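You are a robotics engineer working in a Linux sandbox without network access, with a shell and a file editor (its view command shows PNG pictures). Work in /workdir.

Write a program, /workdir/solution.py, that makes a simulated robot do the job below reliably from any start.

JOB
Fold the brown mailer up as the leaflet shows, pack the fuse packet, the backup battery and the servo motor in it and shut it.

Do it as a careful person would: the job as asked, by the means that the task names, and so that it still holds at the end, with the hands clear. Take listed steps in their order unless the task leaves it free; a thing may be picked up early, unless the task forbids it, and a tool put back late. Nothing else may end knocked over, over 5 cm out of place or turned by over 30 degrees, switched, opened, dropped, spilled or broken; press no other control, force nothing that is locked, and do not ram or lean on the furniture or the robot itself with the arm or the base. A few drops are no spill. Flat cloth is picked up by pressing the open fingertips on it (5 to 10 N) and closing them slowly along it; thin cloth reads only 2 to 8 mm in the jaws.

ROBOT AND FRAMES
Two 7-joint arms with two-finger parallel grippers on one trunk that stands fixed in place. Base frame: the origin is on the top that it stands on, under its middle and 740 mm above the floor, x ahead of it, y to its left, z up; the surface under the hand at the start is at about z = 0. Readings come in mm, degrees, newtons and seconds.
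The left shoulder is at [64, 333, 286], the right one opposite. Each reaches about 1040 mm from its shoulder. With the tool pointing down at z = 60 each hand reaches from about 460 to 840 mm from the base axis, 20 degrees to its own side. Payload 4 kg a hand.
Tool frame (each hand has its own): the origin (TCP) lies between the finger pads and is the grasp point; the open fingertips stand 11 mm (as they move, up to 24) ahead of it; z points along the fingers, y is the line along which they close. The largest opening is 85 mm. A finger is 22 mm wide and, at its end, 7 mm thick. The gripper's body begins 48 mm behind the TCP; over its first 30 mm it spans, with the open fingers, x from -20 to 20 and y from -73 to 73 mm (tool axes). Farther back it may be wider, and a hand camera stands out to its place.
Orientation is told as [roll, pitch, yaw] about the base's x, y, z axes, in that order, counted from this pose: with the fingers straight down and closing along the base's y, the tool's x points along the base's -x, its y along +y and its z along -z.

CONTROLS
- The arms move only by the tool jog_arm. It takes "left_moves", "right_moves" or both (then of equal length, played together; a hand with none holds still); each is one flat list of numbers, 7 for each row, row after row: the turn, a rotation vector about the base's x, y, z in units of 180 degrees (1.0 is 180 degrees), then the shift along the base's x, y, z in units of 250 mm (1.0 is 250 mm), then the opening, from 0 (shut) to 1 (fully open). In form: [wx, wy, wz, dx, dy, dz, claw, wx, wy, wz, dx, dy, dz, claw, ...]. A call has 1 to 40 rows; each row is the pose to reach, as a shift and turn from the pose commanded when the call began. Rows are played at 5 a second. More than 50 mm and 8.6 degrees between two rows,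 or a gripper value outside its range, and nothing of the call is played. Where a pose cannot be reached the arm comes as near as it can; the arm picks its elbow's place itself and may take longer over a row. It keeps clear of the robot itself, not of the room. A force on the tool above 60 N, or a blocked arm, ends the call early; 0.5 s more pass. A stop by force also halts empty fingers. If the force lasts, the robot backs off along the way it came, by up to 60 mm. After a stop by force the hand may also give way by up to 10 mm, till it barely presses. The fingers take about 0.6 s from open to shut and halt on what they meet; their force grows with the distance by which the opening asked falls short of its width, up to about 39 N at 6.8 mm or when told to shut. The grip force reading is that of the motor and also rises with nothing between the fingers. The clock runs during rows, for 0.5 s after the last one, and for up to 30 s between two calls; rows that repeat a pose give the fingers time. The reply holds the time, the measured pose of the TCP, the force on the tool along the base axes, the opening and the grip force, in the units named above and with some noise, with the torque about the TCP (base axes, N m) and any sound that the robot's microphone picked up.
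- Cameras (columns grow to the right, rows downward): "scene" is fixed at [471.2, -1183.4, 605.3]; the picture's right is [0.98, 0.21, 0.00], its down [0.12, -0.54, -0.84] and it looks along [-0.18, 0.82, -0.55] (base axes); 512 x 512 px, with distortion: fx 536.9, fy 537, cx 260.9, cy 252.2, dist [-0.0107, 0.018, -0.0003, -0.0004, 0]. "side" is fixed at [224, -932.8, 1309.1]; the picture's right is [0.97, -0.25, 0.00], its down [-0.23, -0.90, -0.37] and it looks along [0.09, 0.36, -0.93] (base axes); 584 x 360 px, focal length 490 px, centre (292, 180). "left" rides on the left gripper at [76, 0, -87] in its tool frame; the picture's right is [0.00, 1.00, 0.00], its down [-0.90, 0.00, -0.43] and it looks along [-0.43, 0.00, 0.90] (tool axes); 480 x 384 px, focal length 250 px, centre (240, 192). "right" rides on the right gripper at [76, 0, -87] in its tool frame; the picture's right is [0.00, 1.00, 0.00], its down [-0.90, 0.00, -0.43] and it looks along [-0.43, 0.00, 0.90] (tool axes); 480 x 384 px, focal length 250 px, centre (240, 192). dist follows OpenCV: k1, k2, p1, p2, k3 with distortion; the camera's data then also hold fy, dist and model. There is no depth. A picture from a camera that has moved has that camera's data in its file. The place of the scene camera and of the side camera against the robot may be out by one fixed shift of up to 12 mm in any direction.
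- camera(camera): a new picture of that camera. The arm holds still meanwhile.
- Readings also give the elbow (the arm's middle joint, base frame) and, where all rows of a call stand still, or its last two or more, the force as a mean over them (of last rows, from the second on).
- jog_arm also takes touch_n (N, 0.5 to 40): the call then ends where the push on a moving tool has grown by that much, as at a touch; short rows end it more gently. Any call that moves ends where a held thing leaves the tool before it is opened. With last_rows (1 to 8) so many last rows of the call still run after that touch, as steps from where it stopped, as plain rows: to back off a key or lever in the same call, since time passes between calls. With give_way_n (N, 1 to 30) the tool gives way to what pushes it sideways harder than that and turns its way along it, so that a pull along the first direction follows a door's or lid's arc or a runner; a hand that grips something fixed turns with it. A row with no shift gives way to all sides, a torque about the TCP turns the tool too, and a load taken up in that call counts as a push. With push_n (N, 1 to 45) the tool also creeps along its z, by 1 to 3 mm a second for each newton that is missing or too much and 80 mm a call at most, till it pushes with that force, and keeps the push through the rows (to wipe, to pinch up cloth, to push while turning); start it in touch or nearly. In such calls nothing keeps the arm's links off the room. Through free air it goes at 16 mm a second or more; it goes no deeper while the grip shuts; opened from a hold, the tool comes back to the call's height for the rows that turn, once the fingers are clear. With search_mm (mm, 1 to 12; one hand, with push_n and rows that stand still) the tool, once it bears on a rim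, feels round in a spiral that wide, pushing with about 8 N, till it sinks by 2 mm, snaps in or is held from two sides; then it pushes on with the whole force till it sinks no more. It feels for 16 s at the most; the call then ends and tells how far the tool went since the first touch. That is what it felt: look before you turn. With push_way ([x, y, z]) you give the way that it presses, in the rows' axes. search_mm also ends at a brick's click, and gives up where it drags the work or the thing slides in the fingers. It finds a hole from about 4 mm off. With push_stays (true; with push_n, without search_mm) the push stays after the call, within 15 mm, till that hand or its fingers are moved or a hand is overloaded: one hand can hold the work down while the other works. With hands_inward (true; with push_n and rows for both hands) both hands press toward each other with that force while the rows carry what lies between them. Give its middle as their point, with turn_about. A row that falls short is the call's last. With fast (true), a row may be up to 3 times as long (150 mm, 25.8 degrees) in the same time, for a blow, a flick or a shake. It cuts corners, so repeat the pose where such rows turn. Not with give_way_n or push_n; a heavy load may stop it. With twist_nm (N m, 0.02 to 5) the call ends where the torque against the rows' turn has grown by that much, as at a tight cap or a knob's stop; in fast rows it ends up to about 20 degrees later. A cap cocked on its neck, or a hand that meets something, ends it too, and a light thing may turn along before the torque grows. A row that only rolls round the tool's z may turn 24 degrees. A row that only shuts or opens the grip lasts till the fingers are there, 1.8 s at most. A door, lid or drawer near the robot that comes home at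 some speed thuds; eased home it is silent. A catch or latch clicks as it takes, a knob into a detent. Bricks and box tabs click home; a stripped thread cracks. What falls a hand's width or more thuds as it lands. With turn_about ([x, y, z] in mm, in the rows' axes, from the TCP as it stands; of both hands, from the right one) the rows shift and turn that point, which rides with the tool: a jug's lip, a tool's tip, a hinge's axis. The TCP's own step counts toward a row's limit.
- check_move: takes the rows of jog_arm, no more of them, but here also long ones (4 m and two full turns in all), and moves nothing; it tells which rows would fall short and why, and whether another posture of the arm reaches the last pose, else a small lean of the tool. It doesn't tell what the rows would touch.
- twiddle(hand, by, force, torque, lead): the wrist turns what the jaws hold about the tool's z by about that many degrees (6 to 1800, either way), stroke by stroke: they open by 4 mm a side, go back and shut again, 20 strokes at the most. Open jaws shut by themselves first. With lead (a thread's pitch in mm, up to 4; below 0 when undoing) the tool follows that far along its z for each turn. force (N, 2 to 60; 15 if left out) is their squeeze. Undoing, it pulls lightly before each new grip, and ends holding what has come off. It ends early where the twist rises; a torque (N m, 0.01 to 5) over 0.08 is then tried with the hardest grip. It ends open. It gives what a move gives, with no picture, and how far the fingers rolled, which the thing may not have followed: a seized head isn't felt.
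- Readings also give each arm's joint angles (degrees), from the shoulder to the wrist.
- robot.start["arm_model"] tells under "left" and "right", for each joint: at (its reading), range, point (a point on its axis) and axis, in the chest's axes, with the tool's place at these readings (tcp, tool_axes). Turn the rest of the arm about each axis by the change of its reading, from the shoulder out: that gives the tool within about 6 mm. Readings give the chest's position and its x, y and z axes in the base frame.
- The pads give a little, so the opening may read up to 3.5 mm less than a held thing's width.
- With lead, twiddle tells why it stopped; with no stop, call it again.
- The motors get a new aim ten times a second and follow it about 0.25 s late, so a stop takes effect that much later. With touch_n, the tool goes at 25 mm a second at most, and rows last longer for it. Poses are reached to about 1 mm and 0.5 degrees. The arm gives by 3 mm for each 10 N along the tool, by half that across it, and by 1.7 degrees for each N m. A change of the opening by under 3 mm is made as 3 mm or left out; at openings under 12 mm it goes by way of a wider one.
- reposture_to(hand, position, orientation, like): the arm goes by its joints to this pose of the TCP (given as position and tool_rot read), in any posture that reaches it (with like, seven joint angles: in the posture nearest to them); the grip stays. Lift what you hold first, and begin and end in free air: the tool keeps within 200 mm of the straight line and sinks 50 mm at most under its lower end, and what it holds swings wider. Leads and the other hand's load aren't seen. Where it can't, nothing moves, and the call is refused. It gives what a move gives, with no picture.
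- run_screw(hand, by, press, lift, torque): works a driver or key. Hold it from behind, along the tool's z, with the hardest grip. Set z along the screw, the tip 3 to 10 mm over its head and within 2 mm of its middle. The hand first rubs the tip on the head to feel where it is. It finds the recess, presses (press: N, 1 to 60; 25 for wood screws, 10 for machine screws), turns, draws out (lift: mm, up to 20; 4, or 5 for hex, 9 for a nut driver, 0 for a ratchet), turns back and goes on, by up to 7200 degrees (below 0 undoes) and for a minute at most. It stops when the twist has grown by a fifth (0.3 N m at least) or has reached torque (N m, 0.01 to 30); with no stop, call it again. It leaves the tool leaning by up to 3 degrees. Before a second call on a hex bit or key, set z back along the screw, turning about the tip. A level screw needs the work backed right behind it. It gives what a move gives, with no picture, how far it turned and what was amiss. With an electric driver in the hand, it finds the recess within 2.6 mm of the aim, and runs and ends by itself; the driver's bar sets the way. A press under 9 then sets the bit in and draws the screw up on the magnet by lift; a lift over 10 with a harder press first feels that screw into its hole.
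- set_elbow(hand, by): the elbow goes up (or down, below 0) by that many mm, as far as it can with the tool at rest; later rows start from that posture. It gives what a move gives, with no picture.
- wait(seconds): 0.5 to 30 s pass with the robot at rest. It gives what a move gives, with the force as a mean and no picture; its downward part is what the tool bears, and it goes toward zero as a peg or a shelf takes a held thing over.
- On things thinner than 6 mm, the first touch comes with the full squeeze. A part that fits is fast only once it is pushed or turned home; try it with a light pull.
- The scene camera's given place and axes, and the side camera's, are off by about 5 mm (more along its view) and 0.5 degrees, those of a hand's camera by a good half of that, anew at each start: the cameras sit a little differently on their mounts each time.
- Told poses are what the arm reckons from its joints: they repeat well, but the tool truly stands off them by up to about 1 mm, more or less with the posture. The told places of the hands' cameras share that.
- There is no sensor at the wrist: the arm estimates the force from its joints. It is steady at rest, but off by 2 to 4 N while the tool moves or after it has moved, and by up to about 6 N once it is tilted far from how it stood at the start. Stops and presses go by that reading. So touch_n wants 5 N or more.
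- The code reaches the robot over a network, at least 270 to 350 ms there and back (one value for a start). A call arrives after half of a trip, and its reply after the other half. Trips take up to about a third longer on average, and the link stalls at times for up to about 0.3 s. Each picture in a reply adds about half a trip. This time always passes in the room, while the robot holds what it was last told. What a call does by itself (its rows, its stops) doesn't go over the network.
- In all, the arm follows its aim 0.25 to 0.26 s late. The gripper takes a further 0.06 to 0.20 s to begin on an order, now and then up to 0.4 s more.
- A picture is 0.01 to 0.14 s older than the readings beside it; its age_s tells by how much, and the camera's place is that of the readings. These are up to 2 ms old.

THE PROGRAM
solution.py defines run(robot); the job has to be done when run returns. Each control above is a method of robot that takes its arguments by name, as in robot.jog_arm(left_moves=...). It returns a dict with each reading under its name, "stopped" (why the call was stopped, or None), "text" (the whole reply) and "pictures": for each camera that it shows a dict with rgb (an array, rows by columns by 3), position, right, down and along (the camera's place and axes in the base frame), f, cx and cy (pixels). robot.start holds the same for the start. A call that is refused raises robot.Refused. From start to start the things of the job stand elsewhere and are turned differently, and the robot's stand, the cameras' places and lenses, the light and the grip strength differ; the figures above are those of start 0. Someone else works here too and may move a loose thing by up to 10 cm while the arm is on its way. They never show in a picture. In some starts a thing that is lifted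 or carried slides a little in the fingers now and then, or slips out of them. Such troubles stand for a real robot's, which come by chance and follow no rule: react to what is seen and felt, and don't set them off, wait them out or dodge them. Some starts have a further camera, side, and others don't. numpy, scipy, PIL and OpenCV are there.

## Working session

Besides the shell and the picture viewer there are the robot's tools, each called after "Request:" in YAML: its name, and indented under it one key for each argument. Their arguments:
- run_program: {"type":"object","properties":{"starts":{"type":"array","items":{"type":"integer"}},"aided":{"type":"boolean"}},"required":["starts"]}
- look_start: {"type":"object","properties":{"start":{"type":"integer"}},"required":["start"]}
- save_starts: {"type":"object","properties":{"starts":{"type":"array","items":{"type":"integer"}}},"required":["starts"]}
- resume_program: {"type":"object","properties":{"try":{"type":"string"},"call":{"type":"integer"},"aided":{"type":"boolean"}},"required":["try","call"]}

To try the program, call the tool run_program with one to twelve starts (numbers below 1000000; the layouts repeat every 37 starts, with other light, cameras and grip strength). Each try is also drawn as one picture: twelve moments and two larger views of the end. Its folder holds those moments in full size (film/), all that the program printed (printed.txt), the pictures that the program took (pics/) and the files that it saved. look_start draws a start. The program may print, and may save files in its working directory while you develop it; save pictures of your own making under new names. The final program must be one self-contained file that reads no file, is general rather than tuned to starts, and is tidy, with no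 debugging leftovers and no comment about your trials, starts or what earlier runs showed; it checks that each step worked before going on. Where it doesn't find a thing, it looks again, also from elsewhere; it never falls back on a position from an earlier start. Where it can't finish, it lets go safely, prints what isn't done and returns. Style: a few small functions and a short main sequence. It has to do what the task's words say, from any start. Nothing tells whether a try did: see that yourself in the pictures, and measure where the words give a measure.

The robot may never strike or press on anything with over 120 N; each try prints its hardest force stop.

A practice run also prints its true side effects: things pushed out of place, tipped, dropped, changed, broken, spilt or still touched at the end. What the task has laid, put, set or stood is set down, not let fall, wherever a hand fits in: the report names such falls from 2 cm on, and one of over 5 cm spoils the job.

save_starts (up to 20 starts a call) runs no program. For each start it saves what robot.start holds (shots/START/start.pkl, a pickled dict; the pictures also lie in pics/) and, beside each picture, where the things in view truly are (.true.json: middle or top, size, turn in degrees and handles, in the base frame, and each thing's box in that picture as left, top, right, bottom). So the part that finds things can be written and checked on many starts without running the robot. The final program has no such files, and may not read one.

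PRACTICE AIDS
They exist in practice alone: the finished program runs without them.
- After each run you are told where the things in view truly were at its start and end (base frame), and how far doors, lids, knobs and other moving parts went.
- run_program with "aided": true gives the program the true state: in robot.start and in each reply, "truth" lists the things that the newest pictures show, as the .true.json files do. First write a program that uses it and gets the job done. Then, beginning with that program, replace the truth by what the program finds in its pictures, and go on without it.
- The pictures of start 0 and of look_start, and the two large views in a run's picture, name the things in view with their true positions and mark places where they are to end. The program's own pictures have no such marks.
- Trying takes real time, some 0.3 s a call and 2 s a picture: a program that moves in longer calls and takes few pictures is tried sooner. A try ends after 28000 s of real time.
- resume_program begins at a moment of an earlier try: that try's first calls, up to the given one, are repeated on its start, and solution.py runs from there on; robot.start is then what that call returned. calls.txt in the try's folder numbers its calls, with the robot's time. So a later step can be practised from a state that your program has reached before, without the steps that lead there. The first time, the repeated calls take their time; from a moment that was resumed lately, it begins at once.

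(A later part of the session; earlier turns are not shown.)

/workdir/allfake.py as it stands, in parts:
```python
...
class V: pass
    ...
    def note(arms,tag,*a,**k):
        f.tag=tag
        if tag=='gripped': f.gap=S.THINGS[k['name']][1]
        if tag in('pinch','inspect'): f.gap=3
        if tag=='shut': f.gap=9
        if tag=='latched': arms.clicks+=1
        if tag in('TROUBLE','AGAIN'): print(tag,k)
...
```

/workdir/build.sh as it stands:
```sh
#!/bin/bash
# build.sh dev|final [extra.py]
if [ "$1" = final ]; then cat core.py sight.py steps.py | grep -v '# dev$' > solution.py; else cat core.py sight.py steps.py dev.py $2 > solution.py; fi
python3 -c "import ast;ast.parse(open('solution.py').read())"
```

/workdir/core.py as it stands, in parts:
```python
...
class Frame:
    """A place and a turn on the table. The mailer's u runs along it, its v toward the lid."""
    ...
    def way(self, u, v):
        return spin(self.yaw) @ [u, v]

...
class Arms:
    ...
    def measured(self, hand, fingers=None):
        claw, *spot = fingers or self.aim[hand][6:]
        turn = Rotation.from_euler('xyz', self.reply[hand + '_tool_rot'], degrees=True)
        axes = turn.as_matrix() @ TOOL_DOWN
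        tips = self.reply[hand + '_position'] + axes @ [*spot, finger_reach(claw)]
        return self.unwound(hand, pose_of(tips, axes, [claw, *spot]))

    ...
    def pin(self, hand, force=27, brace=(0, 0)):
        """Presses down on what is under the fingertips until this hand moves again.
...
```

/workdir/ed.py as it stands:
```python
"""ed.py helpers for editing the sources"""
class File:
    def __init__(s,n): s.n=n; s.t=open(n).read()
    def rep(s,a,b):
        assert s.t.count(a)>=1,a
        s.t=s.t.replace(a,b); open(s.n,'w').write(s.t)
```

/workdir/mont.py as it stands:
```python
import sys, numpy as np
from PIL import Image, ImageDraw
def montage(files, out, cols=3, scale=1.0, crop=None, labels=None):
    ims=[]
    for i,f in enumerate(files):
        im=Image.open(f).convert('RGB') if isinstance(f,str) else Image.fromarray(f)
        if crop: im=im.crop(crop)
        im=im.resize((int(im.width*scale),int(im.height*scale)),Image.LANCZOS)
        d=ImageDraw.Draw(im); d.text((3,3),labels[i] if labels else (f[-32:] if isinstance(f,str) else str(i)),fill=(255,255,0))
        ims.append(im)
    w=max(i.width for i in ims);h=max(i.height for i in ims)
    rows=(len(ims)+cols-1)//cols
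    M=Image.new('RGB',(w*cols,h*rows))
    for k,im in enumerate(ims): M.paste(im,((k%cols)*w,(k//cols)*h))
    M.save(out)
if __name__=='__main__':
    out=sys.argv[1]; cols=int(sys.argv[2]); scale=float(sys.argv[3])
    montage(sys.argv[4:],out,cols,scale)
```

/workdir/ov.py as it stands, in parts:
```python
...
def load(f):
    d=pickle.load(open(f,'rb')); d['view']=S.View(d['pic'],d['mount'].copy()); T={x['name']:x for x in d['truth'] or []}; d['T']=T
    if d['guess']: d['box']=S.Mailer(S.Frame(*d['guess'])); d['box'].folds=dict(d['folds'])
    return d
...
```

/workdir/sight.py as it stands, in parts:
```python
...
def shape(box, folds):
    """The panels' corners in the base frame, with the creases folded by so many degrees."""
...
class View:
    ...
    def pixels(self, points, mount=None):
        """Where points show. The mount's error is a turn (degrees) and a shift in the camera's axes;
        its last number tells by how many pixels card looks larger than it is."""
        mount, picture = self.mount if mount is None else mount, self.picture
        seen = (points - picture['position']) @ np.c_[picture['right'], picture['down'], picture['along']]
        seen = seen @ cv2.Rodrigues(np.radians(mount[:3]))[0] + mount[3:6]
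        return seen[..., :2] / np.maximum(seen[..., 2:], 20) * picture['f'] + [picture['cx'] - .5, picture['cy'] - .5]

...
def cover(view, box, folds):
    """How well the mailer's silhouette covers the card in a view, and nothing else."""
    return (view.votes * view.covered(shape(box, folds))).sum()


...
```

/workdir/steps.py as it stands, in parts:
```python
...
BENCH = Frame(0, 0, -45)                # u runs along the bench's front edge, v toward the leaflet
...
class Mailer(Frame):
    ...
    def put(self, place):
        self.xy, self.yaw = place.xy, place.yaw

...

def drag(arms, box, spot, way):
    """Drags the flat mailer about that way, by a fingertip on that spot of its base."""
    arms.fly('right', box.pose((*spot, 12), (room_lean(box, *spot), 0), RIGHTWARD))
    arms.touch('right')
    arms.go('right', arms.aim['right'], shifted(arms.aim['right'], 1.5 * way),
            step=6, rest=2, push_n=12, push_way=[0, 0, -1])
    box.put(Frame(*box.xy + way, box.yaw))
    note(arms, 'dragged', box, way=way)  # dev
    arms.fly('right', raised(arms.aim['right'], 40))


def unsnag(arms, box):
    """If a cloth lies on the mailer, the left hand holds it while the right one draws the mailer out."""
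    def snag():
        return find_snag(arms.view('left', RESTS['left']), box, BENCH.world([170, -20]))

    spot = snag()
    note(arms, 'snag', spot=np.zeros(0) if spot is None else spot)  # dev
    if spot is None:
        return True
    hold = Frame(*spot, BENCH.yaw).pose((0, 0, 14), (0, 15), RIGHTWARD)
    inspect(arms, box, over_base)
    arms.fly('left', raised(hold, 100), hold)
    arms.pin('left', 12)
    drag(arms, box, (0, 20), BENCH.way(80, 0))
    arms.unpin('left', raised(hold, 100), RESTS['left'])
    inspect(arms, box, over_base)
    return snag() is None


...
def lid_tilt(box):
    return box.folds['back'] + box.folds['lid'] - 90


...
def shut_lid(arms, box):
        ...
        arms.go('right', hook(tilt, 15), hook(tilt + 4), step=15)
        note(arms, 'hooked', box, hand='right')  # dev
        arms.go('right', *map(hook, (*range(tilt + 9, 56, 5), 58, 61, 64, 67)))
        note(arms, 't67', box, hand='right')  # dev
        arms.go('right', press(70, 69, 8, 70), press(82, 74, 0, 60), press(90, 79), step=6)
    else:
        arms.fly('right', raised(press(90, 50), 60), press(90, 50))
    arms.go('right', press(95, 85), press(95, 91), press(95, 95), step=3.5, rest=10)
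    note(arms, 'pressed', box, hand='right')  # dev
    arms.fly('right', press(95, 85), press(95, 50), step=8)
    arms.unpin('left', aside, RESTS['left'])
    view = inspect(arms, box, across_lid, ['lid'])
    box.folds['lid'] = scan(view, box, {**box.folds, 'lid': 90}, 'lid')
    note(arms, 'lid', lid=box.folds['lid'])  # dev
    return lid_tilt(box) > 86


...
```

```bash
cd /workdir && ls runs/091_start120/v3[3-7]*.pkl; python3 - <<'EOF'
import ov, mont, glob, numpy as np, cv2, solution as S
ims=[];L=[]
for f in sorted(glob.glob('runs/091_start120/v3[4-7]*.pkl')):
    d=ov.load(f); v=d['view']; box=d['box']; box.put(S.Frame(*d['place']))
    im=np.uint8(v.picture['rgb']).copy()
    for C in S.shape(box, {**box.folds,'lid':90}): cv2.polylines(im,[np.int32(v.pixels(C))],True,(0,255,0),1)
    ims += [im]; L.append(f[-7:])
    print(f, [int(S.cover(v,box,{**box.folds,'lid':a})-S.cover(v,box,{**box.folds,'lid':90})) for a in range(72,97,3)])
mont.montage(ims,'v/a.png',3,0.9,labels=L)
EOF
```

```text
runs/091_start120/v331.pkl
runs/091_start120/v343.pkl
runs/091_start120/v345.pkl
runs/091_start120/v354.pkl
runs/091_start120/v356.pkl
runs/091_start120/v365.pkl
runs/091_start120/v343.pkl [-631, -443, -269, -106, 29, 0, 0, 0, 0]
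runs/091_start120/v345.pkl [-567, -420, -218, -47, 45, 0, 0, 0, 0]
runs/091_start120/v354.pkl [-554, -363, -200, -60, 22, 0, 0, 0, 0]
runs/091_start120/v356.pkl [-584, -430, -271, -92, -4, 0, 0, 0, 0]
runs/091_start120/v365.pkl [-567, -428, -278, -98, -25, 0, 0, 0, 0]
```

View /workdir/v/a.png

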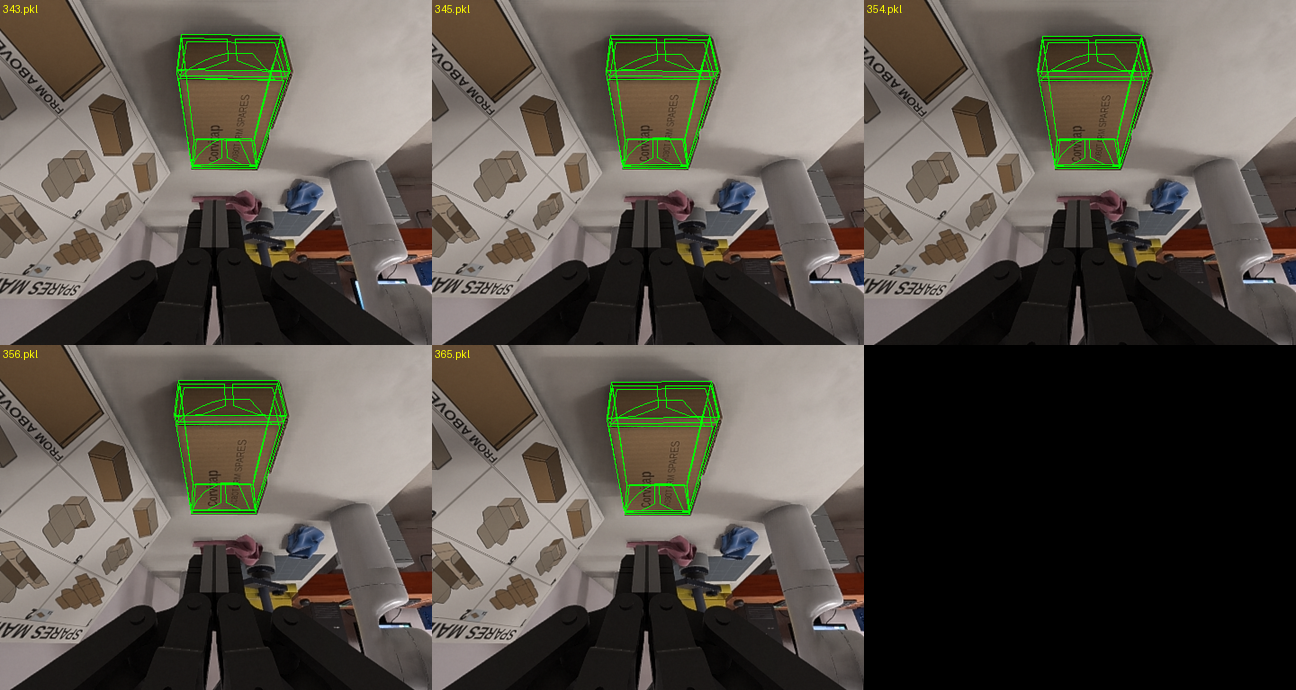

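```bash
cd /workdir && ls runs/091_start120/pics | grep left | grep png | head; python3 - <<'EOF'
import mont, glob, numpy as np
from PIL import Image
fs=sorted(glob.glob('runs/091_start120/pics/*left.png'))[1:8]
mont.montage([np.array(Image.open(f).convert('RGB')) for f in fs[:6]],'v/a.png',3,0.9,labels=[f[-14:] for f in fs[:6]])
EOF
grep -n "" runs/091_start120/calls.txt | sed -n '58,68p' | cut -c1-200; grep -E "^(5[0-6]) " runs/091_start75/joints.txt
```

```text
000_left.png
053_left.png
075_left.png
077_left.png
096_left.png
099_left.png
118_left.png
205_left.png
266_left.png
379_left.png
58:58 118.9 s camera
59:59 120.4 s jog_arm
60:60 120.9 s camera
61:61 124.6 s jog_arm
62:62 126.8 s jog_arm
63:63 128.9 s jog_arm
64:64 130.8 s jog_arm
65:65 132.7 s jog_arm
66:66 138.3 s jog_arm
67:67 139.6 s jog_arm
68:68 144.1 s jog_arm
50 [74, 65, 6, 59, -17, 22, -74] [173, -34, 463] [-51, 32, 17, 134, -30, 18, -51] [197, -506, 643]
51 [73, 66, 5, 59, -17, 21, -74] [175, -37, 456] [-51, 32, 17, 134, -30, 18, -51] [197, -506, 643]
52 [74, 66, 5, 61, -17, 17, -73] [173, -37, 458] [-51, 32, 17, 134, -30, 18, -51] [197, -506, 643]
53 [74, 66, 5, 61, -17, 17, -73] [173, -37, 458] [-55, 36, 11, 134, -33, 12, -48] [198, -538, 624]
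54 [74, 66, 5, 61, -17, 17, -74] [173, -37, 458] [-52, 33, 15, 134, -31, 16, -49] [197, -517, 637]
55 [74, 66, 5, 61, -18, 17, -74] [172, -37, 458] [-47, 33, 17, 134, -32, 15, -53] [215, -503, 637]
56 [74, 66, 5, 61, -18, 17, -73] [173, -37, 458] [-46, 33, 18, 134, -32, 15, -53] [214, -501, 638]
```

View /workdir/v/a.png

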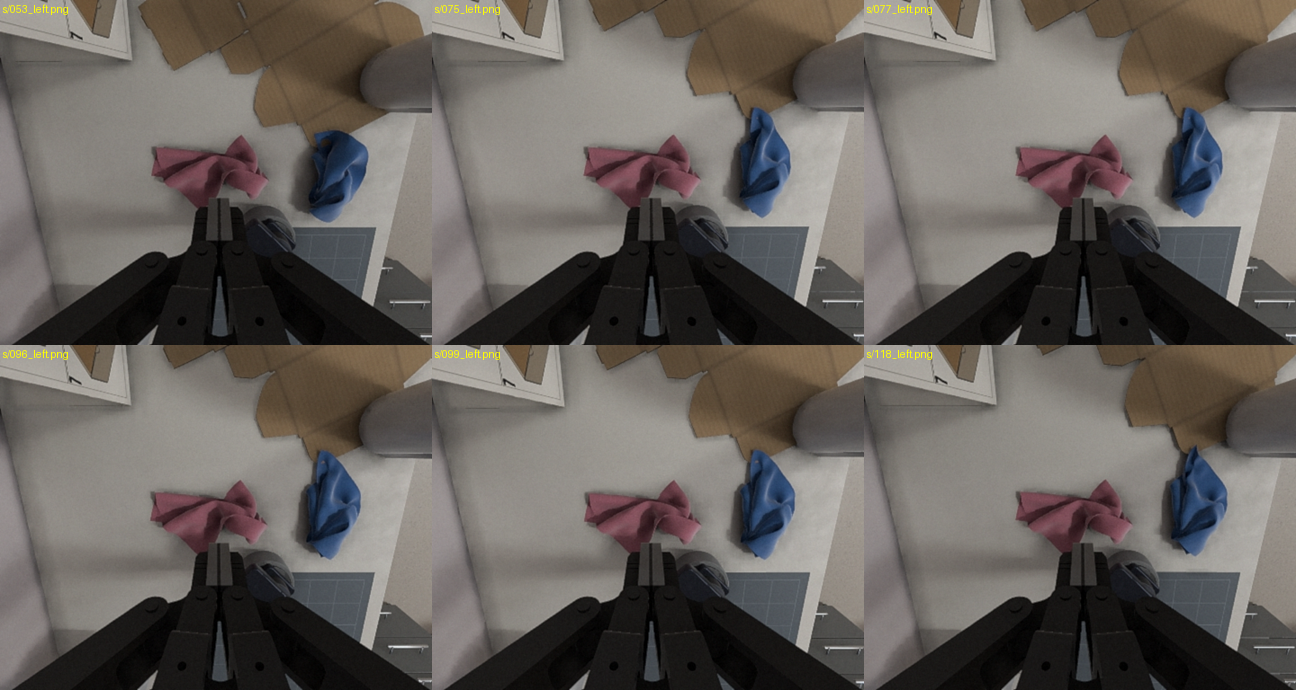

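```bash
cd /workdir && grep -h " pressed " runs/0{74,79,80,83,87,91}_*/log.txt | sed -E 's/.*\| r \[ *[-0-9]+ +[-0-9]+ +([-0-9]+)\] F\[ *[-0-9]+ +[-0-9]+ +([-0-9]+)\].*/\1 \2/' | sort | uniq -c; python3 - <<'EOF'
from ed import File
s=File('steps.py')
s.rep('''def drag(arms, box, spot, way):''','''def drag(arms, box, spot, way, force=12):''')
s.rep("step=6, rest=2, push_n=12, push_way","step=6, rest=2, push_n=force, push_way")
s.rep('''    arms.pin('left', 12)
    drag(arms, box, (0, 20), BENCH.way(80, 0))''','''    arms.pin('left', 15)
    drag(arms, box, (0, 20), BENCH.way(65, 0), 20)''')
s.rep('''    note(arms, 'pressed', box, hand='right')  # dev
''','''    note(arms, 'pressed', box, hand='right')  # dev
    flush = arms.measured('right')[2] < 67
''')
s.rep("    return lid_tilt(box) > 86\n","    return flush and lid_tilt(box) > 82\n")
EOF
./build.sh dev; python3 allfake.py 9 2>&1 | tail -2
```

```text
     13 62 10
      8 62 11
      3 62 12
      2 62 13
      1 62 14
      1 62 7
      2 62 8
      7 62 9
      1 63 10
      1 63 11
[161 t=447 after latched] l: J4 42..42 J5 36..36 J6 87..87 J7 51..51 gap (19, 21, 34) low 22 self 248
   t 696
```

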